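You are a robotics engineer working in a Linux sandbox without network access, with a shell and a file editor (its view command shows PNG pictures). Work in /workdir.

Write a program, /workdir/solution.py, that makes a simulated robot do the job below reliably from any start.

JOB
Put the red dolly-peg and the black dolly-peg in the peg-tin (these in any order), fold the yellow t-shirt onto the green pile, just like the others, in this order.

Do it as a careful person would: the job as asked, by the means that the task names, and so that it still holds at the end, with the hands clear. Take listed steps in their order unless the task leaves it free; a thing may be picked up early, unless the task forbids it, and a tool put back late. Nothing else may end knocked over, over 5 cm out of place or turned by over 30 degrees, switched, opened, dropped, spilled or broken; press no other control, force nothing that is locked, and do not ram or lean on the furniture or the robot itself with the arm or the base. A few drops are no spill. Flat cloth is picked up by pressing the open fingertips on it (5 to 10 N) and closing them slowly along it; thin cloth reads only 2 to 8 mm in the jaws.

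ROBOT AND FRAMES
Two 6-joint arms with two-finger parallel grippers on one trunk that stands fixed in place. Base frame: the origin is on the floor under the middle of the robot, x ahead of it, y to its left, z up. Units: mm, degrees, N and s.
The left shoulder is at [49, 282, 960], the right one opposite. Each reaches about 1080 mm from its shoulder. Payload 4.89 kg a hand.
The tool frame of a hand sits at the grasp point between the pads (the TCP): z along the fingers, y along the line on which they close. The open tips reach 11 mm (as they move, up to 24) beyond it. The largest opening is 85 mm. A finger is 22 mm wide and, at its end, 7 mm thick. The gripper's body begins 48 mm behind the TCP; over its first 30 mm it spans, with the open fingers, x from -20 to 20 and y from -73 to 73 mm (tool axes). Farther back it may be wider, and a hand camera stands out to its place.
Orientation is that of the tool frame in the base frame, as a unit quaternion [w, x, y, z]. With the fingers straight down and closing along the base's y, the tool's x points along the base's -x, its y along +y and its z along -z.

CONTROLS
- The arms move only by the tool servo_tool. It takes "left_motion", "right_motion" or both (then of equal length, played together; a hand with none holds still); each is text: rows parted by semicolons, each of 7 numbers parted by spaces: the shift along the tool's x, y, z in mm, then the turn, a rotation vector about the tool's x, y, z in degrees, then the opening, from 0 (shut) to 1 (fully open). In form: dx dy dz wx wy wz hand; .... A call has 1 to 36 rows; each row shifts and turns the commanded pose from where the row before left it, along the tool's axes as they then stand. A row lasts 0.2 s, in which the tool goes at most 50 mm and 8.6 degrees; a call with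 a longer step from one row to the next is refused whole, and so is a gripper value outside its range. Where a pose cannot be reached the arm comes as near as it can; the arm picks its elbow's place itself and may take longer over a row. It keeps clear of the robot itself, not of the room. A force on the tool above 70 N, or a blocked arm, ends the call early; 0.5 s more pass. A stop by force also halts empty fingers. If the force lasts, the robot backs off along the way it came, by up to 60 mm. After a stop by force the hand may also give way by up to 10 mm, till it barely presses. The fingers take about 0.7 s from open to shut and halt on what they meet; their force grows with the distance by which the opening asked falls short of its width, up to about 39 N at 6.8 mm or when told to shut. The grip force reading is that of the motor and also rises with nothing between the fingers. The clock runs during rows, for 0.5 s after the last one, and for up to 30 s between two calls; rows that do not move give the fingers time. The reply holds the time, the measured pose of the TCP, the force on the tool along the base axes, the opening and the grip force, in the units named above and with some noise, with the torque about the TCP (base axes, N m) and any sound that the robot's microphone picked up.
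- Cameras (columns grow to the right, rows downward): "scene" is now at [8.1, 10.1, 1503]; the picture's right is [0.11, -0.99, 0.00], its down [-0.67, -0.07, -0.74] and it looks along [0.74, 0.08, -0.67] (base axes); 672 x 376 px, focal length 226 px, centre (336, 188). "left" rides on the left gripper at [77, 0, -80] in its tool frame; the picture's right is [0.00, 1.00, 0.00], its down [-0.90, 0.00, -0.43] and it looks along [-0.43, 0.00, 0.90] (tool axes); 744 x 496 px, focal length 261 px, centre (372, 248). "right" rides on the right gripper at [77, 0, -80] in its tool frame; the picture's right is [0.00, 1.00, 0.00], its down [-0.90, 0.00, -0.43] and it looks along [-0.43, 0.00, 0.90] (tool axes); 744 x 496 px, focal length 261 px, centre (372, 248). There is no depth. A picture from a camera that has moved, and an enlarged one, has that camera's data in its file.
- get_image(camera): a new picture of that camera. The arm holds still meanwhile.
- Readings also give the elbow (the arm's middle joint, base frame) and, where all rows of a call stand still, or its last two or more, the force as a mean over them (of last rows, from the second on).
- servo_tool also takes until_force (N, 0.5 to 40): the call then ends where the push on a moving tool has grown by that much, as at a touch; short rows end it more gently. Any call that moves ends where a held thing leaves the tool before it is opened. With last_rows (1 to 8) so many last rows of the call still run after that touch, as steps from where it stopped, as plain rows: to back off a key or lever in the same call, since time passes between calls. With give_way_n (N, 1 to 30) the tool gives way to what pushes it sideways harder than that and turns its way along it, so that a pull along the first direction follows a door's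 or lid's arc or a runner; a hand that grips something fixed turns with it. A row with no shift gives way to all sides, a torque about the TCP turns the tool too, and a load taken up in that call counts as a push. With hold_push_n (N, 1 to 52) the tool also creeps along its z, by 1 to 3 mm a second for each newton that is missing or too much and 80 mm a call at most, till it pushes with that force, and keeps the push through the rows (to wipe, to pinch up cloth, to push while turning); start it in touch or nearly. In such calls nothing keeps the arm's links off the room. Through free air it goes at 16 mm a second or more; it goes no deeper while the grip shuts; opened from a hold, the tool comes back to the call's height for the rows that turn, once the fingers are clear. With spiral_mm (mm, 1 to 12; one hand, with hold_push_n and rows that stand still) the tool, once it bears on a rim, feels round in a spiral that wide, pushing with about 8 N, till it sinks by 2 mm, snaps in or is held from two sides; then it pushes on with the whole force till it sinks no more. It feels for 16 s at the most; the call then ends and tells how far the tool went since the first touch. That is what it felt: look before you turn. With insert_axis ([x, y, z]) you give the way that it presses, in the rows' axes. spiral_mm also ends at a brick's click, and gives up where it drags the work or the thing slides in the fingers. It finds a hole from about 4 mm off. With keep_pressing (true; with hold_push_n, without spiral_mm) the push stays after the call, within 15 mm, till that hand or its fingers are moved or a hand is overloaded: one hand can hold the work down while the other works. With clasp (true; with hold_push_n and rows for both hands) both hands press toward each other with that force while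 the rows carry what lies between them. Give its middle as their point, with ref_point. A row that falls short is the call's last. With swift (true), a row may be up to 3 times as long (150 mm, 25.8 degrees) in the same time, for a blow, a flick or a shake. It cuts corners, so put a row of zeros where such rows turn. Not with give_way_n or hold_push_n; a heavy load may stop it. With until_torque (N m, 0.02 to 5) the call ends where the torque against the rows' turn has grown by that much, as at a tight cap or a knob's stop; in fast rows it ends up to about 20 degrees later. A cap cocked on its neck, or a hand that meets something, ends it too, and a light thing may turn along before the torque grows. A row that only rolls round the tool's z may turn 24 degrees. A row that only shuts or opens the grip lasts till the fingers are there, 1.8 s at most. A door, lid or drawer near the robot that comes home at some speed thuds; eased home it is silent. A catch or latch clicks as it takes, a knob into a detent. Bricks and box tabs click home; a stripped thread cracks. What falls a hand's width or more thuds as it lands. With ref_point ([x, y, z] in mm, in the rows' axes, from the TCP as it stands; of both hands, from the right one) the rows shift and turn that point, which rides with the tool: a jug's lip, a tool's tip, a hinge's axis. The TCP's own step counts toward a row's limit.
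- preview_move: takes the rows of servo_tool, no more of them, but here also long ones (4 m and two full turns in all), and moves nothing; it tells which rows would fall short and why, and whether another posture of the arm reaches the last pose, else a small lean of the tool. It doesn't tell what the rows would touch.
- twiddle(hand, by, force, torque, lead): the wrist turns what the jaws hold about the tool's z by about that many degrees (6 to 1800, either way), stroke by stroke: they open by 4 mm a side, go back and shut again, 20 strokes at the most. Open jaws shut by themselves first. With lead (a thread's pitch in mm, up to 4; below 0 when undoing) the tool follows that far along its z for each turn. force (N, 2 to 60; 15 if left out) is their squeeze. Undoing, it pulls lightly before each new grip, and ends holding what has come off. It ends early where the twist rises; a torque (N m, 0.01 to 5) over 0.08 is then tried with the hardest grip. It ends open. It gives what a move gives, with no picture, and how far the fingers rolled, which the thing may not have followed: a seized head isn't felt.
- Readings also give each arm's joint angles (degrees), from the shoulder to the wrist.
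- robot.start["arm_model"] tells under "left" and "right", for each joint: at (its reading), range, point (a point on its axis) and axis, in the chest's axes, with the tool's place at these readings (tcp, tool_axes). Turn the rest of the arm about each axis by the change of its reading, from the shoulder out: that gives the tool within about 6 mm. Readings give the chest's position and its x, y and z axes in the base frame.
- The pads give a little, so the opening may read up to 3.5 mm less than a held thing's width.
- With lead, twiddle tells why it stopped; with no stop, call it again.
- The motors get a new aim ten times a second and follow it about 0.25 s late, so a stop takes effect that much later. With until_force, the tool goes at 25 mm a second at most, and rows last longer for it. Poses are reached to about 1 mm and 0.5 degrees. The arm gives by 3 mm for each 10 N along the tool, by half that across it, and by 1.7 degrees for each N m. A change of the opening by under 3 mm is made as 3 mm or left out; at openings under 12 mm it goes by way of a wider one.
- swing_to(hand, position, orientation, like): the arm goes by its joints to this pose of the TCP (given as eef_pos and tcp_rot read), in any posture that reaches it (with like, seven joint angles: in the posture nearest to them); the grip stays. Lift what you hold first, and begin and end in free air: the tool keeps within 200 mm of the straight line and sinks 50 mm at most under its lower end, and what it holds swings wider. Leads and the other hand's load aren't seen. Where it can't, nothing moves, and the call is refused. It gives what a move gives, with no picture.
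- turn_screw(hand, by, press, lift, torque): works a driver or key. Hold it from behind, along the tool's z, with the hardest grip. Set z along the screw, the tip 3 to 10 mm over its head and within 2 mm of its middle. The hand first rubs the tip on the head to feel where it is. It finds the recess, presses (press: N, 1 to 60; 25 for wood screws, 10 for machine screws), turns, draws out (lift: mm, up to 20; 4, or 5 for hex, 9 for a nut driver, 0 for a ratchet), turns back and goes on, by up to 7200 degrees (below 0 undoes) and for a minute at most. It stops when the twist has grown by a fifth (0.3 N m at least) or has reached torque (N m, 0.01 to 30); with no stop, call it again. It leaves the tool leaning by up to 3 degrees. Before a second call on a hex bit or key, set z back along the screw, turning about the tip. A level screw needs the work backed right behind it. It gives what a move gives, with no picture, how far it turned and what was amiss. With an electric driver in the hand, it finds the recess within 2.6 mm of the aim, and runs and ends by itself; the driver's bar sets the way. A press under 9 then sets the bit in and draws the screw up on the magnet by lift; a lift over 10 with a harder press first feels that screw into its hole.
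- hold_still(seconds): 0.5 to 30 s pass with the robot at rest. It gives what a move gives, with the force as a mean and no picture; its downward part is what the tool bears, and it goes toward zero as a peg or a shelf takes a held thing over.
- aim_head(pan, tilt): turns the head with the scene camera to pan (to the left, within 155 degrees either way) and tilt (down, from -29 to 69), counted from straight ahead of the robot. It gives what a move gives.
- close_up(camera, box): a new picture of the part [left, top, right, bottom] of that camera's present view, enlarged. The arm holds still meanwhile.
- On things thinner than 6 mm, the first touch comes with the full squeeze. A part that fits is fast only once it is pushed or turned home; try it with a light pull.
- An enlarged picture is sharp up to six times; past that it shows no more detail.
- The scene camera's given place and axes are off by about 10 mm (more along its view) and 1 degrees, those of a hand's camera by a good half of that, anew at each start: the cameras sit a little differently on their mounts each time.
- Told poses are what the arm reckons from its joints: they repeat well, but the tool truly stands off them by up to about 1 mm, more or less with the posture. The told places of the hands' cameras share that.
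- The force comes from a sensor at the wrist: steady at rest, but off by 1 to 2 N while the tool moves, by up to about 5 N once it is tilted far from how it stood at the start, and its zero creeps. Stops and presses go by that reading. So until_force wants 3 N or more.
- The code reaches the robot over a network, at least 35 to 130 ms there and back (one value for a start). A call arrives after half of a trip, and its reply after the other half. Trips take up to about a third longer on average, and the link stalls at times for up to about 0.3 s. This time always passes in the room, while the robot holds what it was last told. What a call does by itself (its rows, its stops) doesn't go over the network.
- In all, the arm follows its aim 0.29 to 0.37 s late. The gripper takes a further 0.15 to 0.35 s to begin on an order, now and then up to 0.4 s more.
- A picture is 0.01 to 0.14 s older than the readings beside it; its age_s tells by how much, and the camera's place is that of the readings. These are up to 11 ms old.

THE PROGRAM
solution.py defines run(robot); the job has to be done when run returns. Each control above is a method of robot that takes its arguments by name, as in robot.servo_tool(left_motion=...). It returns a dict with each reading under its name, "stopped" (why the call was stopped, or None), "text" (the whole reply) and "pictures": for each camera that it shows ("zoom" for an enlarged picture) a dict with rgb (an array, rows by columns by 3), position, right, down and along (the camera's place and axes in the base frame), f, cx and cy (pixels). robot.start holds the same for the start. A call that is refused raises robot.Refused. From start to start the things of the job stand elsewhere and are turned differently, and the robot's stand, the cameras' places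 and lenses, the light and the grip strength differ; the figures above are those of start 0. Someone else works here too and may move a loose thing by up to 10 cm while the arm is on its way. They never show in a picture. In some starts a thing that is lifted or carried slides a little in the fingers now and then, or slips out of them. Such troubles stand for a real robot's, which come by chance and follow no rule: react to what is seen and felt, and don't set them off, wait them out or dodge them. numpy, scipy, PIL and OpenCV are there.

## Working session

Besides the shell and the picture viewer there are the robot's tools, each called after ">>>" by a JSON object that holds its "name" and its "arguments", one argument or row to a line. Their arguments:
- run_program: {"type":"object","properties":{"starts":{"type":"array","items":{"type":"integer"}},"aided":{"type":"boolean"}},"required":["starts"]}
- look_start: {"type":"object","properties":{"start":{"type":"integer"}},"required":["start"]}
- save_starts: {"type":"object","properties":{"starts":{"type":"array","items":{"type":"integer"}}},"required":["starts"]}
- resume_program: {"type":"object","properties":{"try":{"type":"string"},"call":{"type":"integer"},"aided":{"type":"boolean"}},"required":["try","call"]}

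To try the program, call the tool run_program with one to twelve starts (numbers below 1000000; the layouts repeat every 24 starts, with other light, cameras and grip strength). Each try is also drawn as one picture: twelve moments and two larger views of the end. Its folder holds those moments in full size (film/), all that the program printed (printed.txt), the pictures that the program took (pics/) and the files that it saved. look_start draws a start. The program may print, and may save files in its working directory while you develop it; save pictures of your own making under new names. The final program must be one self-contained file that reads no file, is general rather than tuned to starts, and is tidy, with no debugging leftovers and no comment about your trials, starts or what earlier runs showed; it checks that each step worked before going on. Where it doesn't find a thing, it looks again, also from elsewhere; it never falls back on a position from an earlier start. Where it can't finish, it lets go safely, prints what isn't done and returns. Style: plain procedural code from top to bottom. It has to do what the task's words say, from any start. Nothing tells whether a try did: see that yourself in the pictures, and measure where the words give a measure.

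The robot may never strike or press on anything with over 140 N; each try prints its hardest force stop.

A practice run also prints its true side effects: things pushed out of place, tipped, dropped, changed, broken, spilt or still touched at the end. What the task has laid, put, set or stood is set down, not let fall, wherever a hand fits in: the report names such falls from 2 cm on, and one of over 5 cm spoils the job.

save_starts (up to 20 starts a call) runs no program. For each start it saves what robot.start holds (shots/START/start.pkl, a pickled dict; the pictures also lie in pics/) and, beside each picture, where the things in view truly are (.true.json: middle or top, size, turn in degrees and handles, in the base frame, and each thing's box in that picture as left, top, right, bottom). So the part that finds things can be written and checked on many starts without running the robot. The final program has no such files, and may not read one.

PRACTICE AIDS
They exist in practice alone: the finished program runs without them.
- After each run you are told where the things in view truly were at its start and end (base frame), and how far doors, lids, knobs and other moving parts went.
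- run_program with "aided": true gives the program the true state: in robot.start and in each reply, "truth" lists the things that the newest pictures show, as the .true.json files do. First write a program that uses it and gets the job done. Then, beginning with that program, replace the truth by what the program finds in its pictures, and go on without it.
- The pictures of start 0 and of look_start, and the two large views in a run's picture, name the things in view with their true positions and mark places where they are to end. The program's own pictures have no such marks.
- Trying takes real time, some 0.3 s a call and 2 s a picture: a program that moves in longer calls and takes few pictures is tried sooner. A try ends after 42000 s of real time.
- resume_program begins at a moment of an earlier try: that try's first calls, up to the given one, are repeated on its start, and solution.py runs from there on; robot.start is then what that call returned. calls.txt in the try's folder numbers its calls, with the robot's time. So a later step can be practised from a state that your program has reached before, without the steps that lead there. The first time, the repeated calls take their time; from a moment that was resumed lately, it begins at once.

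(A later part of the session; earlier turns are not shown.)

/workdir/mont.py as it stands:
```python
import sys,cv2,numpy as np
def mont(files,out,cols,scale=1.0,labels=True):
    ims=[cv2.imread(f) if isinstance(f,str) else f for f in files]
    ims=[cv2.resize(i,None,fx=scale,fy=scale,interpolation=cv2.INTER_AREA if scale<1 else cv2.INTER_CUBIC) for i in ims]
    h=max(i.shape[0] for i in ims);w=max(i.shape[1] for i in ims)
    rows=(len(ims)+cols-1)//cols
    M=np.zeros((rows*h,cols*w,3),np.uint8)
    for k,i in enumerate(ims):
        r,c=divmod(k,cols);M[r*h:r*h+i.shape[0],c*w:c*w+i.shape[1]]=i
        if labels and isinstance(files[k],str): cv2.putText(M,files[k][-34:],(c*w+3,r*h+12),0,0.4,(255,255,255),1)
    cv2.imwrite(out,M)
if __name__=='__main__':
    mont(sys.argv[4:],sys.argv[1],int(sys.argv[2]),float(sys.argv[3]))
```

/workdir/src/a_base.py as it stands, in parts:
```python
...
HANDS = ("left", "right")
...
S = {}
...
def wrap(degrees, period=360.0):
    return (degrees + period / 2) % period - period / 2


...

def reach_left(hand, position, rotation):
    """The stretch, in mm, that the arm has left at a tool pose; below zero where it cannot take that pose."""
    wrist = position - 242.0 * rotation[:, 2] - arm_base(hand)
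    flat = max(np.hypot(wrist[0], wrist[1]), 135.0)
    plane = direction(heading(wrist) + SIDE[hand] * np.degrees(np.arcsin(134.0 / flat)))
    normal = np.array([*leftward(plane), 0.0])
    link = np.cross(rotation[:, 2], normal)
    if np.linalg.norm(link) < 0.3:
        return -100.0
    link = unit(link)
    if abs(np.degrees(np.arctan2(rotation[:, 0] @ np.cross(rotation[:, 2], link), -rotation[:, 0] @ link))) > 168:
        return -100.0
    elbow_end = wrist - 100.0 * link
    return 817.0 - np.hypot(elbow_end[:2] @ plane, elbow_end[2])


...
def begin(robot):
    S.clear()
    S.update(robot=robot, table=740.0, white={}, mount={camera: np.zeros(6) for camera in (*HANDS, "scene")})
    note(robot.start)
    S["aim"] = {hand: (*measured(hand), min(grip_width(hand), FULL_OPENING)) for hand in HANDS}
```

```bash
cd /workdir; ls runs runs/005_start0; cut -c1-200 runs/005_start0/log.txt; du -sh runs; df -h . | tail -1
```

```text
runs:
003_start0
004_start0
004_start24
005_start0
005_start1
005_start10
005_start12
005_start13
005_start18
005_start20
005_start21
005_start23
005_start3
005_start5
005_start9

runs/005_start0:
calls.txt
film
film.png
log.txt
pics
pics.pkl
printed.txt
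solution.py
#1 t=3.1 real 8 rows 12  l [559.4, 600.2, 1129.6] F[0.0, -0.4, 0.1] w85.1 g0 r [560.5, -600.2, 1130.4] F[-0.7, -0.2, -0.3] w85.1 g0 
#2 t=-1.0 get_image {'camera': 'scene'} {'centre': [835, 323, 766], 'corners': [[903, 207, 747], [900, 418, 748], [739, 390, 745], [747, 273, 763]], 'top_z': 813, 'own_corners': [[850, 312, 741], [835
#3 t=-1.0 close_up {'camera': 'scene', 'box': [166, 92, 505, 283]} {'centre': [835, 323, 766], 'corners': [[903, 207, 747], [900, 418, 748], [739, 390, 745], [747, 273, 763]], 'top_z': 813, 'own_corne
#4 t=6.1 real 7 rows 11  l [679.3, 228.0, 1080.2] F[-0.7, -0.3, 0.5] w85.1 g0 r [679.7, -211.7, 1079.9] F[-0.4, -0.2, -0.1] w85.1 g0 
#5 t=-1.0 get_image {'camera': 'left'} {'centre': [835, 323, 766], 'corners': [[903, 207, 747], [900, 418, 748], [739, 390, 745], [747, 273, 763]], 'top_z': 813, 'own_corners': [[850, 312, 741], [835,
#6 t=-1.0 get_image {'camera': 'right'} {'centre': [835, 323, 766], 'corners': [[903, 207, 747], [900, 418, 748], [739, 390, 745], [747, 273, 763]], 'top_z': 813, 'own_corners': [[850, 312, 741], [835
#7 t=8.3 real 6 rows 7  l [659.8, 208.5, 1000.4] F[-1.2, -0.1, 1.1] w85.1 g0 r [659.7, -191.6, 1000.4] F[-0.3, 0.0, 1.3] w85.1 g0 
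#8 t=-1.0 get_image {'camera': 'left'} {'centre': [835, 323, 766], 'corners': [[903, 207, 747], [900, 418, 748], [739, 390, 745], [747, 273, 763]], 'top_z': 813, 'own_corners': [[850, 312, 741], [835,
#9 t=-1.0 get_image {'camera': 'right'} {'centre': [835, 323, 766], 'corners': [[903, 207, 747], [900, 418, 748], [739, 390, 745], [747, 273, 763]], 'top_z': 813, 'own_corners': [[850, 312, 741], [835
#10 t=11.5 real 11 rows 12  l [719.6, 208.4, 1000.1] F[0.0, -0.4, 0.3] w85.1 g0 r [720.2, -192.1, 1000.2] F[0.1, 0.3, 0.9] w85.1 g0 
#11 t=-1.0 get_image {'camera': 'left'} {'centre': [835, 323, 766], 'corners': [[903, 207, 747], [900, 418, 748], [739, 390, 745], [747, 273, 763]], 'top_z': 813, 'own_corners': [[850, 312, 741], [835
#12 t=-1.0 get_image {'camera': 'right'} {'centre': [835, 323, 766], 'corners': [[903, 207, 747], [900, 418, 748], [739, 390, 745], [747, 273, 763]], 'top_z': 813, 'own_corners': [[850, 312, 741], [83
#13 t=13.8 real 7 rows 7  l [659.4, 178.8, 900.6] F[-0.2, -0.5, 1.1] w85.1 g0 r [659.0, -161.8, 900.6] F[-0.3, 0.2, 0.4] w85.1 g0 
#14 t=-1.0 get_image {'camera': 'left'} {'centre': [835, 323, 766], 'corners': [[903, 207, 747], [900, 418, 748], [739, 390, 745], [747, 273, 763]], 'top_z': 813, 'own_corners': [[850, 312, 741], [835
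#15 t=-1.0 get_image {'camera': 'right'} {'centre': [835, 323, 766], 'corners': [[903, 207, 747], [900, 418, 748], [739, 390, 745], [747, 273, 763]], 'top_z': 813, 'own_corners': [[850, 312, 741], [83
#16 t=17.0 real 10 rows 12  l [598.8, 600.8, 1049.8] F[-0.1, -0.2, 0.2] w85.1 g0 r [639.5, -118.0, 800.1] F[0.4, 0.2, 0.5] w85.1 g0 
#17 t=17.9 real 3 rows 1  r [639.6, -118.1, 775.4] F[-0.4, 0.1, 0.7] w85.1 g0 
#18 t=18.9 real 3 rows 0 {'seconds': 0.5} l [598.8, 600.7, 1049.7] F[0.0, -0.5, 0.6] w85.1 g0 r [639.7, -118.1, 775.5] F[-0.6, -0.1, 1.1] w85.1 g0 
#19 t=21.9 real 10 rows 13 {'until_force': 6} r [639.8, -117.9, 750.7] F[-0.1, -0.2, 1.5] w85.1 g1 stopped in row 12 (right hand): the force on the tool changed by as much as was asked; the commanded 
#20 t=22.9 real 3 rows 0 {'seconds': 0.5} l [598.8, 600.8, 1049.7] F[-0.4, -0.5, 0.6] w85.1 g0 r [639.8, -117.8, 750.8] F[0.3, 0.0, 1.2] w85.1 g1 
   touch 85 [639.8, -117.8, 750.8] [0.13, -0.24, 1.04] 85.1 10.6
#21 t=24.4 real 4 rows 1  r [639.4, -118.0, 774.3] F[0.0, -0.1, 0.8] w60.5 g0 
#22 t=25.5 real 4 rows 0 {'seconds': 0.5} l [598.8, 600.8, 1049.7] F[-0.2, 0.2, 0.3] w85.1 g0 r [639.4, -118.0, 774.3] F[-0.4, -0.3, 1.0] w60.5 g0 
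#23 t=27.8 real 7 rows 13 {'until_force': 6} r [639.5, -117.9, 758.6] F[0.2, 0.7, 1.5] w60.5 g0 stopped in row 9 (right hand): the force on the tool changed by as much as was asked; the commanded pose
#24 t=28.8 real 3 rows 0 {'seconds': 0.5} l [598.8, 600.8, 1049.7] F[0.1, -0.1, 0.3] w85.1 g0 r [639.5, -117.9, 758.7] F[-0.7, 0.3, 1.3] w60.5 g0 
   touch 60 [639.5, -117.9, 758.7] [-0.29, 0.26, 1.27] 60.5 18.7
#25 t=30.3 real 5 rows 1  r [639.2, -117.9, 774.8] F[0.2, 0.0, 0.2] w40.3 g0 
#26 t=31.4 real 4 rows 0 {'seconds': 0.5} l [598.8, 600.8, 1049.7] F[-0.4, -0.2, 0.0] w85.1 g0 r [639.2, -117.9, 774.7] F[0.3, 0.1, 0.0] w40.3 g0 
#27 t=33.3 real 6 rows 13 {'until_force': 6} r [639.5, -118.0, 762.2] F[-0.5, -0.2, 0.9] w40.3 g0 stopped in row 7 (right hand): the force on the tool changed by as much as was asked; the commanded po
#28 t=34.3 real 3 rows 0 {'seconds': 0.5} l [598.8, 600.8, 1049.7] F[-0.5, -0.1, 0.1] w85.1 g0 r [639.5, -117.9, 762.3] F[-0.4, 0.3, 0.5] w40.3 g0 
   touch 40 [639.5, -117.9, 762.3] [-0.09, 0.2, 0.7] 40.3 22.3
#29 t=-1.0 get_image {'camera': 'right'} {'centre': [835, 323, 766], 'corners': [[903, 207, 747], [900, 418, 748], [739, 390, 745], [747, 273, 763]], 'top_z': 813, 'own_corners': [[850, 312, 741], [83
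#30 t=35.9 real 4 rows 1  r [639.5, -118.0, 775.0] F[0.3, 0.5, 0.3] w20.4 g0 
#31 t=37.0 real 3 rows 0 {'seconds': 0.5} l [598.8, 600.8, 1049.7] F[-0.3, -0.1, 0.1] w85.1 g0 r [639.5, -118.0, 775.0] F[-0.1, 0.2, 0.5] w20.4 g0 
#32 t=38.8 real 6 rows 13 {'until_force': 6} r [639.6, -118.0, 764.0] F[0.1, 0.1, 1.3] w20.4 g0 stopped in row 6 (right hand): the force on the tool changed by as much as was asked; the commanded pose
#33 t=39.8 real 3 rows 0 {'seconds': 0.5} l [598.8, 600.8, 1049.7] F[-1.0, -0.3, 0.3] w85.1 g0 r [639.6, -118.0, 764.0] F[0.1, 0.2, 0.6] w20.4 g0 
   touch 20 [639.6, -118.0, 764.0] [0.14, 0.24, 0.85] 20.4 24.0
#34 t=41.3 real 5 rows 1  r [639.6, -118.0, 774.7] F[-0.2, -0.1, 0.9] w0.0 g29 
#35 t=42.4 real 4 rows 0 {'seconds': 0.5} l [598.8, 600.8, 1049.7] F[-0.7, -0.2, 0.1] w85.1 g0 r [639.6, -118.0, 774.7] F[-0.1, -0.3, 0.8] w0.0 g29 
#36 t=44.2 real 7 rows 13 {'until_force': 6} r [639.1, -118.2, 763.8] F[-0.4, 1.0, 1.3] w0.0 g29 stopped in row 7 (right hand): the force on the tool changed by as much as was asked; the commanded pos
#37 t=45.3 real 4 rows 0 {'seconds': 0.5} l [598.8, 600.8, 1049.7] F[-0.7, -0.1, 0.1] w85.1 g0 r [639.1, -118.2, 763.8] F[-0.2, 0.9, 1.2] w0.0 g28 
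   touch 0 [639.1, -118.2, 763.8] [-0.25, 0.88, 1.11] 0.0 23.9
#38 t=-1.0 get_image {'camera': 'right'} {'centre': [835, 323, 766], 'corners': [[903, 207, 747], [900, 418, 748], [739, 390, 745], [747, 273, 763]], 'top_z': 813, 'own_corners': [[850, 312, 741], [83
#39 t=46.4 real 4 rows 2  r [639.4, -118.0, 839.7] F[-0.3, 1.2, -0.1] w0.0 g29 
#40 t=48.9 real 10 rows 9  r [650.4, -1.1, 1150.2] F[-0.2, -0.6, 0.4] w0.0 g30 
#41 t=50.5 real 5 rows 0 {'seconds': 1} l [598.8, 600.9, 1049.7] F[-0.6, 0.0, 0.8] w85.1 g0 r [650.4, -1.2, 1150.0] F[-0.3, -0.5, 0.6] w0.0 g29 
#42 t=-1.0 close_up {'camera': 'scene', 'box': [256, 0, 416, 160]} {'centre': [835, 323, 766], 'corners': [[903, 207, 747], [900, 418, 748], [739, 390, 745], [747, 273, 763]], 'top_z': 813, 'own_corne
#43 t=51.8 real 3 rows 1  r [650.4, -1.1, 1150.0] F[-1.0, -1.2, 0.6] w30.0 g0 
#44 t=53.3 real 5 rows 0 {'seconds': 1} l [598.8, 600.8, 1049.7] F[-1.0, -0.3, 0.4] w85.1 g0 r [650.4, -1.1, 1150.0] F[-0.8, -1.2, 0.4] w30.0 g0 
#45 t=-1.0 close_up {'camera': 'scene', 'box': [256, 0, 416, 160]} {'centre': [835, 323, 766], 'corners': [[903, 207, 747], [900, 418, 748], [739, 390, 745], [747, 273, 763]], 'top_z': 813, 'own_corne
#46 t=56.5 real 7 rows 12  r [650.8, -0.9, 1150.0] F[0.4, -1.0, 0.2] w30.0 g0 
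#47 t=58.0 real 3 rows 0 {'seconds': 1} l [598.8, 600.8, 1049.7] F[-0.2, 0.2, 0.7] w85.1 g0 r [650.8, -0.9, 1149.9] F[0.5, -0.8, 0.2] w30.0 g0 
#48 t=-1.0 close_up {'camera': 'scene', 'box': [256, 0, 416, 160]} {'centre': [835, 323, 766], 'corners': [[903, 207, 747], [900, 418, 748], [739, 390, 745], [747, 273, 763]], 'top_z': 813, 'own_corne
229M	runs
/dev/vda        252G  1.7G   80G   3% /
```

```bash
cd /workdir; cat > dev/tools.py <<'E'
import pickle,numpy as np,cv2,sys,glob,os
sys.path.insert(0,'/workdir')
from mont import mont
def load(d):
    D=pickle.load(open(f'/workdir/runs/{d}/pics.pkl','rb'))
    for p in D['pics']: p['rgb']=np.ascontiguousarray(cv2.imdecode(p['png'],1)[...,::-1])
    return D
def bgr(p,label=None):
    im=np.ascontiguousarray((p['rgb'] if isinstance(p,dict) else p)[...,::-1])
    if label is None and isinstance(p,dict): label='%d %s'%(p['n'],p['tag'])
    if label: cv2.putText(im,label,(4,22),0,.7,(0,0,0),4);cv2.putText(im,label,(4,22),0,.7,(255,255,255),1)
    return im
def runs(n):
    return sorted([os.path.basename(d) for d in glob.glob('/workdir/runs/%03d_*'%n)],key=lambda s:int(s.split('start')[1].split('_')[0]))
E
python3 - <<'E'
import sys;sys.path.insert(0,'dev')
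from tools import *
D=load('005_start5')['pics']
mont([bgr(p) for p in D if p['n'] in (3,5,6,8,9,11,12,14,15,42,45,48)],'v/a.png',3,0.8)
E
```

```text
(no output)
```

View /workdir/v/a.png

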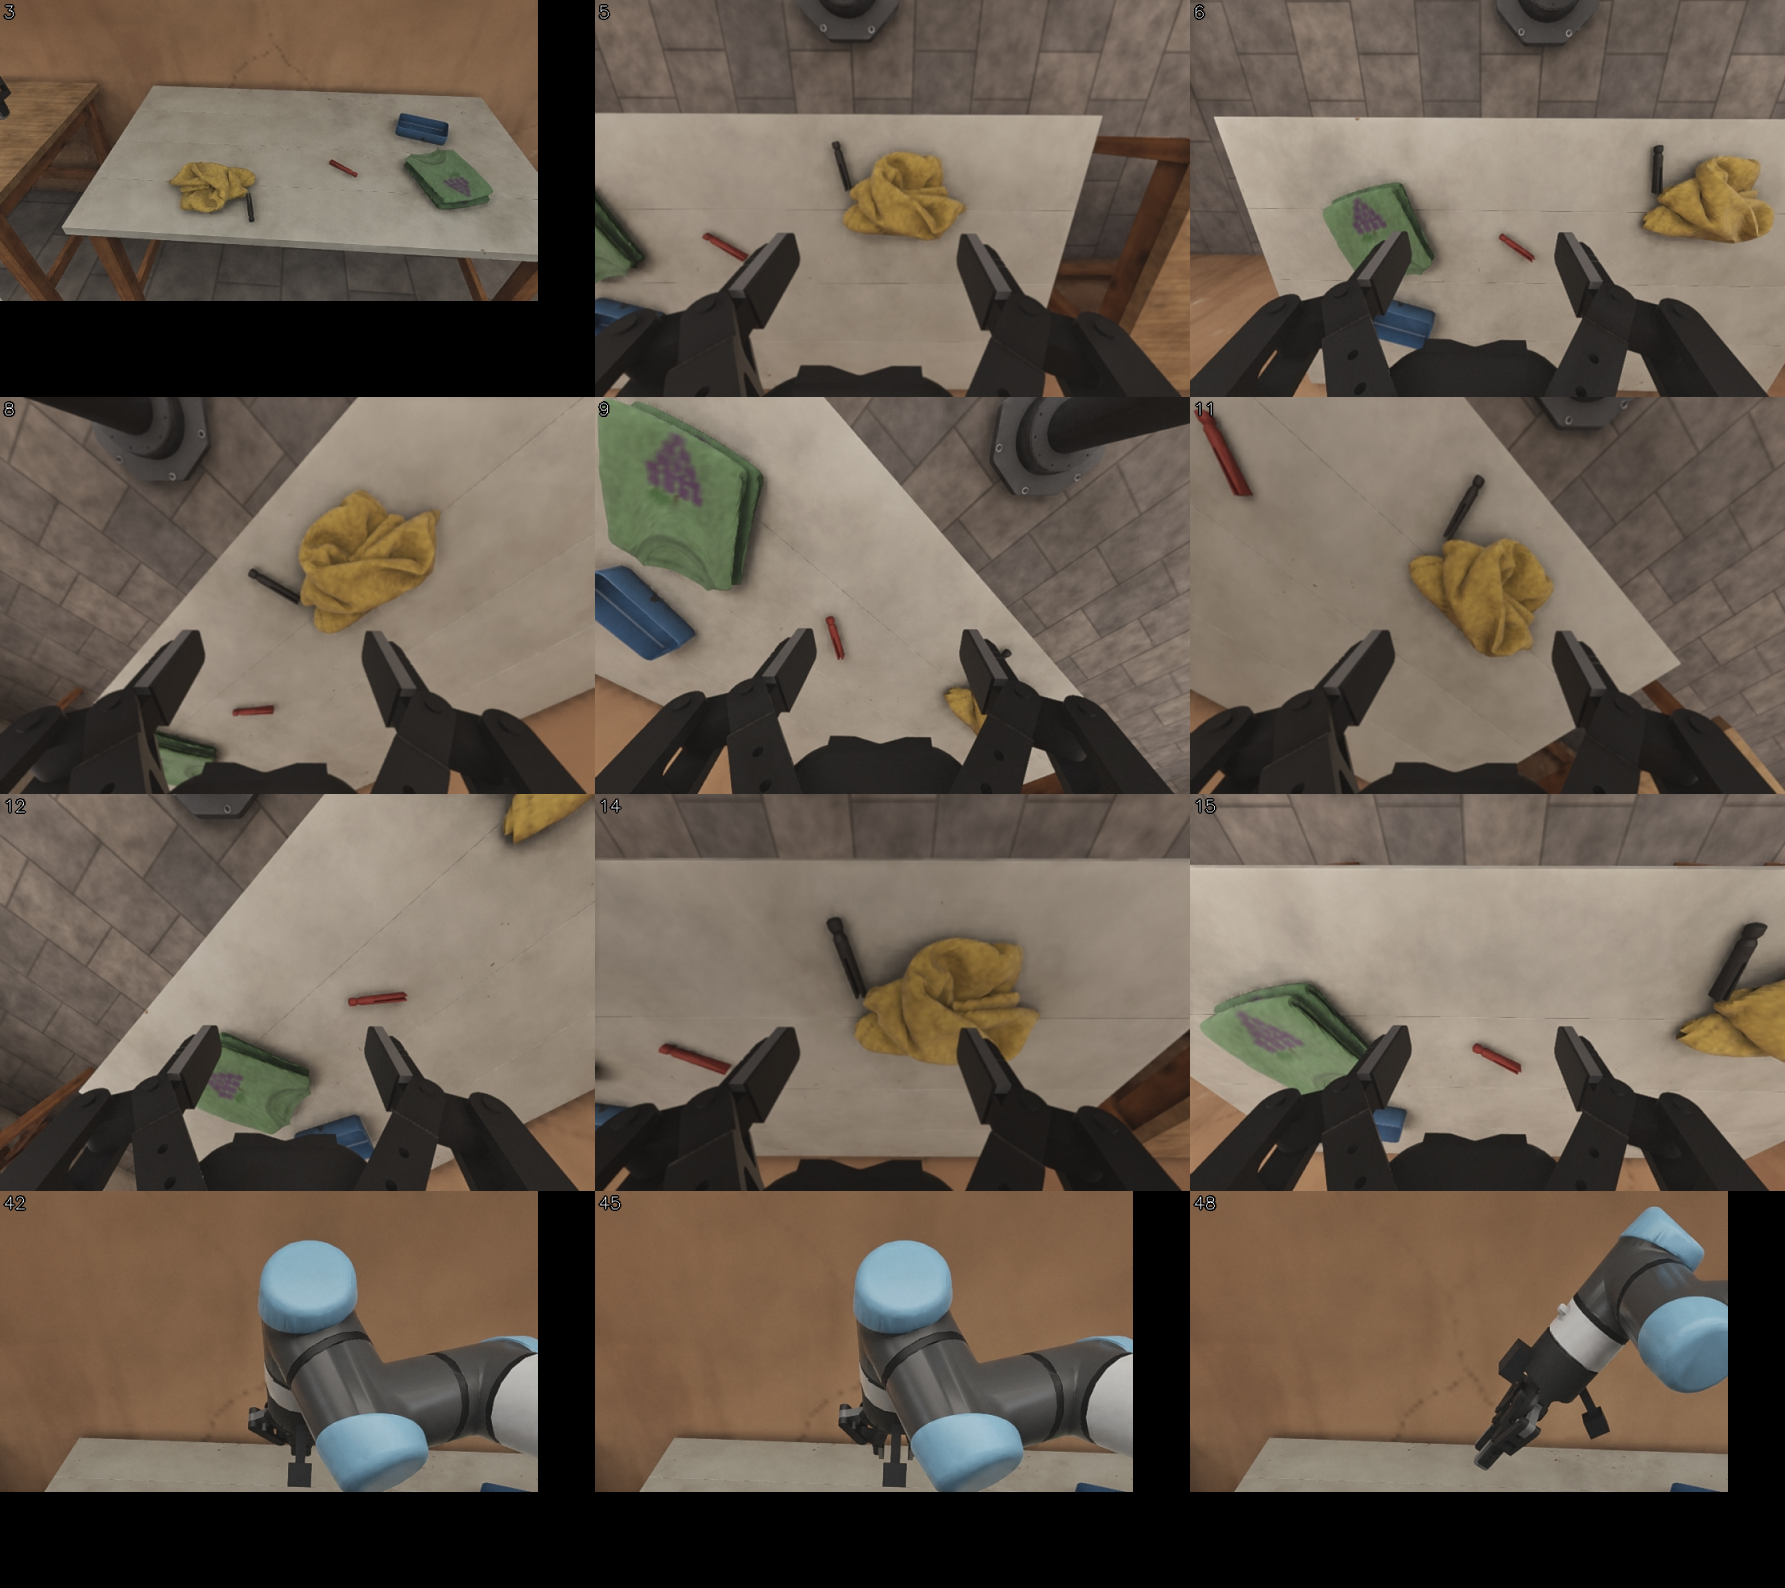

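```bash
cd /workdir; cat > src/b_see.py <<'E'

# ---------------------------------------------------------------- pictures

def take(camera, around=None):
    """A picture of a camera, enlarged to hold the given points if there are any."""
    robot = S["robot"]
    if around is None:
        picture = dict(robot.get_image(camera=camera)["pictures"][camera], camera=camera)
        S["whole"][camera] = picture
        return picture
    whole = S["whole"][camera] if camera == "scene" else take(camera)
    pixels = project(whole, around)
    size = whole["rgb"].shape[1::-1]
    low = np.clip(pixels.min(0), 0, np.subtract(size, 40))
    high = np.clip(pixels.max(0), low + 40, size)
    reply = robot.close_up(camera=camera, box=[int(v) for v in (*low, *high)])
    return dict(reply["pictures"]["zoom"], camera=camera)


def camera_pose(picture, mounts=None):
    error = (mounts or S["mount"])[picture["camera"]]
    axes = np.stack([picture["right"], picture["down"], picture["along"]], 1)
    return picture["position"] + axes @ error[:3], axes @ Rotation.from_rotvec(error[3:], degrees=True).as_matrix()


def project(picture, points):
    origin, axes = camera_pose(picture)
    local = (np.asarray(points, float) - origin) @ axes
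    depth = np.maximum(local[..., 2:], 1.0)
    return picture["f"] * local[..., :2] / depth + (picture["cx"] - 0.5, picture["cy"] - 0.5)


def rays(picture, pixels, mounts=None):
    origin, axes = camera_pose(picture, mounts)
    flat = (np.asarray(pixels, float) - (picture["cx"] - 0.5, picture["cy"] - 0.5)) / picture["f"]
    return origin, np.concatenate([flat, np.ones_like(flat[..., :1])], -1) @ axes.T


def on_level(picture, pixels, z, mounts=None):
    origin, ways = rays(picture, pixels, mounts)
    return origin[:2] + ways[..., :2] * (z - origin[2]) / ways[..., 2:]


def grid(low, high, step):
    return np.stack(np.meshgrid(np.arange(low[0], high[0], step), np.arange(low[1], high[1], step), indexing="ij"), -1)


def resample(picture, image, points):
    pixels = project(picture, points).astype(np.float32)
    return cv2.remap(image.astype(np.float32), pixels[..., 0], pixels[..., 1], cv2.INTER_LINEAR)


def from_above(picture, image, cells, z):
    return resample(picture, image, np.concatenate([cells, np.full_like(cells[..., :1], z)], -1))


def table_colour(picture):
    """The colour of the bare table in a picture, which serves as its white."""
    seen = from_above(picture, picture["rgb"], grid((620, -500), (1100, 600), 4.0), S["table"]).reshape(-1, 3)
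    seen = seen[seen.min(1) > 60]
    tint = -np.diff(np.log(seen), axis=1)
    seen = seen[(np.abs(tint - (0.05, 0.09)) < 0.2).all(1)]
    return np.median(seen, 0) if len(seen) > 200 else np.array([165.0, 155.0, 140.0])


def colours(picture):
    """Masks of the colours that the job's things have."""
    if "masks" not in picture:
        if picture["camera"] not in S["white"]:
            S["white"][picture["camera"]] = table_colour(picture)
        rgb = cv2.GaussianBlur(picture["rgb"].astype(np.float32), (0, 0), 0.9) / S["white"][picture["camera"]]
        logs = np.log(rgb + 0.025)
        rg, gb, light = logs[..., 0] - logs[..., 1], logs[..., 1] - logs[..., 2], rgb.max(2)
        neutral = np.hypot(rg, gb) < 0.16
        picture["masks"] = dict(
            yellow=(gb > 0.24) & (gb - 1.5 * rg > 0.13) & (rg > -0.02),
            green=(rg < -0.11) & (gb > 0.08),
            purple=(rg > 0.04) & (gb < -0.14) & (rg > -0.3 * gb) & (light > 0.2),
            blue=(rg + gb < -0.38) & (gb < 0.72 * rg) & (rg < -0.1),
            red=(rg > 0.33) & (gb < 0.4 * rg),
            black=(np.hypot(rg, gb) < 0.25) & (light < 0.42),
            bare=neutral & (light > 0.55),
            grey=neutral & (light > 0.38),
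            light=light)
    return picture["masks"]


def blobs(mask, least=1):
    """The connected parts of a mask, the largest first."""
    labels, count = ndimage.label(mask)
    sizes = np.bincount(labels.ravel(), minlength=count + 1)
    return [labels == k for k in np.argsort(-sizes) if k and sizes[k] >= least]


def disc(radius):
    size = 2 * int(round(radius)) + 1
    return cv2.getStructuringElement(cv2.MORPH_ELLIPSE, (size, size))


def morph(mask, operation, radius):
    return cv2.morphologyEx(mask.astype(np.uint8), operation, disc(radius)) > 0


def rectangle(points):
    """Middle, long and short size and the heading of the long side of the least rectangle round points."""
    middle, sizes, angle = cv2.minAreaRect(np.asarray(points, np.float32))
    return np.array(middle), max(sizes), min(sizes), wrap(angle + (0 if sizes[0] >= sizes[1] else 90), 180)


# ---------------------------------------------------------------- camera calibration

def texture(picture, cells, z, colour):
    """The fine pattern of a level surface seen from above, and where it is seen."""
    masks = colours(picture)
    seen = morph(from_above(picture, masks[colour], cells, z) > 0.5, cv2.MORPH_CLOSE, 2)
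    seen = morph(seen, cv2.MORPH_ERODE, 5).astype(np.float32)
    shade = from_above(picture, np.log(picture["rgb"].mean(2) + 4.0), cells, z) * seen
    fine, coarse = (cv2.GaussianBlur(shade, (0, 0), s) / (cv2.GaussianBlur(seen, (0, 0), s) + 1e-4) for s in (1.3, 5))
    return np.clip(fine - coarse, -0.06, 0.06) * seen, seen


def texture_pairs(first, second, search, half=18):
    """Cell indices at which two patterns show the same spot."""
    pairs = []
    edge = half + search
    for i in range(edge, first[0].shape[0] - edge, half):
        for j in range(edge, first[0].shape[1] - edge, half + 6):
            patch = np.s_[i - half:i + half + 1, j - half:j + half + 1]
            if min(first[1][patch].mean(), second[1][patch].mean()) < 0.8:
                continue
            score = cv2.matchTemplate(second[0][i - edge:i + edge + 1, j - edge:j + edge + 1], first[0][patch],
                                      cv2.TM_CCOEFF_NORMED)
            a, b = np.unravel_index(score.argmax(), score.shape)
            if score[a, b] < 0.5 or not (0 < a < 2 * search and 0 < b < 2 * search):
                continue
            fine = [(low - high) / (2 * (low + high - 2 * score[a, b]) - 1e-9)
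                    for low, high in (score[[a - 1, a + 1], b], score[a, [b - 1, b + 1]])]
            pairs.append((i, j, i + a - search + fine[0], j + b - search + fine[1]))
    return np.array(pairs).reshape(-1, 4)


def calibrate(pictures):
    """Find how the cameras sit on their mounts, from table and floor patterns that several pictures share."""
    cameras = list(S["mount"])
    spread = np.array([[10, 10, 15, 1, 1, 1] if camera == "scene" else [6, 6, 6, 0.6, 0.6, 0.6] for camera in cameras])
    surfaces = ((S["table"], (560, -800), (1200, 900), 2.0, "bare"), (0.0, (100, -1000), (700, 1000), 5.0, "grey"))
    for search in (16, 6):
        links = []
        for z, low, high, step, colour in surfaces:
            cells = grid(low, high, step)
            used = [p for p in pictures if z > 0 or p["camera"] != "scene"]
            patterns = [texture(picture, cells, z, colour) for picture in used]
            for a in range(len(used)):
                for b in range(a):
                    pairs = texture_pairs(patterns[a], patterns[b], search if z > 0 else search // 2 + 1)
                    if len(pairs):
                        spots = [np.c_[low + step * part, np.full(len(part), z)] for part in (pairs[:, :2], pairs[:, 2:])]
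                        links.append((used[a], project(used[a], spots[0]), used[b], project(used[b], spots[1]), z, step))

        def misfit(errors):
            mounts = dict(zip(cameras, errors.reshape(-1, 6) * spread))
            gaps = [(on_level(a, in_a, z, mounts) - on_level(b, in_b, z, mounts)).ravel() / step
                    for a, in_a, b, in_b, z, step in links]
            return np.concatenate(gaps + [0.5 * errors])

        errors = (np.array([S["mount"][camera] for camera in cameras]) / spread).ravel()
        for scale in (3.0, 0.7):
            errors = least_squares(misfit, errors, loss="cauchy", f_scale=scale, max_nfev=15).x
        S["mount"] = dict(zip(cameras, errors.reshape(-1, 6) * spread))
    return np.mean(np.abs(misfit(errors)) < 1.0)

E
sed -i 's/S.update(robot=robot, table=740.0, white={},/S.update(robot=robot, table=740.0, white={}, whole={},/' src/a_base.py
cat > dev/t_cal.py <<'E'
import sys,time;sys.path.insert(0,'dev')
from tools import *
exec(open('src/a_base.py').read()+open('src/b_see.py').read())
def pegerr(p,T):
    out=[]
    for name in ('red','black'):
        t=[t for t in T if name in t['name']][0]; c=np.array(t['centre'][:2])
        cells=grid(c-90,c+90,1.0)
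        m=from_above(p,colours(p)[name],cells,748)>.5
        for b in blobs(morph(m,cv2.MORPH_CLOSE,3),600):
            mid,L,W,a=rectangle(cells[b])
            if 92<L<122 and W<28 and np.linalg.norm(mid-c)<40: out.append(np.round(mid-c,1).tolist())
    return out
for d in runs(5):
    P=load(d)['pics']; S.update(table=740.,white={},mount={c:np.zeros(6) for c in (*HANDS,'scene')})
    T=P[0]['truth']
    use=[p for p in P if p['n'] in (3,5,6,8,9,11,12,14,15)]
    def rep():
        return {c:np.round(np.sqrt(np.mean(np.sum(np.array(sum([pegerr(p,T) for p in use if p['camera']==c],[])).reshape(-1,2)**2,1))),1) for c in S['mount']}
    e0=rep(); t=time.time(); q=calibrate(use); t=time.time()-t
    print(d,'%.1fs'%t,round(q,2),[float(v) for v in e0.values()],[float(v) for v in rep().values()],{c[0]:np.round(v,1).tolist() for c,v in S['mount'].items()})
E
python3 dev/t_cal.py 2>&1 | grep -v Warn
```

```text
  return _methods._mean(a, axis=axis, dtype=dtype,
  ret = ret.dtype.type(ret / rcount)
005_start0 5.5s 0.81 [5.1, 7.0, 20.6] [0.5, 1.2, 4.7] {'l': [-0.1, 2.9, -6.8, -0.3, 0.2, 0.3], 'r': [-0.7, 0.4, -12.6, 0.2, 0.2, -0.2], 's': [-0.2, -13.2, -16.5, -1.0, 0.8, 0.5]}
005_start1 5.6s 0.84 [4.4, 6.8, 13.5] [1.9, 2.5, 2.5] {'l': [0.8, -2.5, -0.9, 0.0, 0.1, -0.1], 'r': [4.3, -0.1, -4.2, 0.0, 0.1, 0.2], 's': [2.6, -3.4, 8.3, -0.0, 0.5, -0.1]}
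005_start3 5.3s 0.84 [3.1, 6.8, 19.7] [2.0, 3.1, 3.6] {'l': [1.0, -0.6, -2.0, -0.2, -0.4, 0.4], 'r': [-0.5, -2.5, -8.0, 0.2, -0.3, 0.1], 's': [-9.5, -5.4, 10.8, -0.1, -0.4, 1.3]}
005_start5 5.6s 0.85 [12.1, 7.0, 14.7] [1.7, 1.8, 0.6] {'l': [8.3, 4.3, 5.3, -0.4, -0.2, -0.3], 'r': [3.7, 4.3, -7.5, 0.0, -0.7, -0.4], 's': [7.4, -5.4, -3.0, -0.6, 0.3, 0.0]}
005_start9 5.3s 0.85 [6.7, 5.4, 38.0] [1.5, 1.2, 5.4] {'l': [4.6, 5.8, -2.0, -0.1, -0.6, 0.3], 'r': [-0.2, -0.8, 7.6, 0.1, -0.2, 0.6], 's': [-6.8, 3.5, 14.2, -1.0, -0.2, -0.4]}
005_start10 5.1s 0.85 [6.9, 3.6, 5.3] [1.4, 1.4, 1.4] {'l': [-0.6, 4.1, 1.7, -0.3, -0.1, -0.2], 'r': [2.0, 1.0, -2.0, 0.1, 0.1, -0.5], 's': [-5.3, 0.4, 11.0, 0.2, 0.2, 0.2]}
005_start12 5.1s 0.83 [5.5, 3.5, 17.7] [2.2, 2.6, 1.2] {'l': [1.6, -2.9, 4.2, -0.6, 0.1, 0.7], 'r': [-0.2, -2.8, -6.3, -0.0, -0.4, 0.0], 's': [-5.6, -8.2, -12.2, 0.1, -0.2, 0.1]}
005_start13 4.7s 0.83 [8.8, 4.2, 15.3] [1.5, 1.4, 1.9] {'l': [-5.0, -1.0, -6.3, -0.5, 0.1, 0.2], 'r': [0.0, 0.8, -3.0, -0.5, -0.1, 0.1], 's': [-8.2, 3.4, 0.1, 0.4, -0.4, 0.6]}
005_start18 4.5s 0.86 [2.8, 6.1, 23.3] [1.2, 1.7, 1.6] {'l': [-2.1, -1.5, 4.4, 0.0, 0.3, -0.5], 'r': [-2.3, 1.6, 13.5, 0.1, 0.2, 0.2], 's': [2.3, 6.3, -0.3, 0.3, -1.3, 0.6]}
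005_start20 4.4s 0.8 [11.1, 12.2, 23.3] [1.0, 1.1, 2.3] {'l': [-4.8, 4.6, 14.0, -0.6, 0.1, 0.1], 'r': [-2.2, 7.5, 8.0, -0.5, -0.0, -0.3], 's': [-0.3, -5.7, -37.6, 0.8, -0.6, -0.6]}
005_start21 4.6s 0.84 [5.8, 5.1, nan] [3.2, 1.1, nan] {'l': [3.1, 0.1, 1.9, -0.2, 0.3, -0.6], 'r': [-3.8, -0.3, 6.8, -0.5, 0.3, 0.1], 's': [-9.2, -4.8, -12.0, -0.3, 0.1, -1.0]}
005_start23 5.0s 0.82 [9.9, 3.8, 15.8] [1.3, 1.8, 1.2] {'l': [-7.3, 7.4, 4.0, 0.1, 0.0, -0.1], 'r': [-0.2, 2.9, 6.5, 0.4, 0.3, -0.5], 's': [13.9, 4.6, -1.5, -0.4, -0.8, -0.3]}
```

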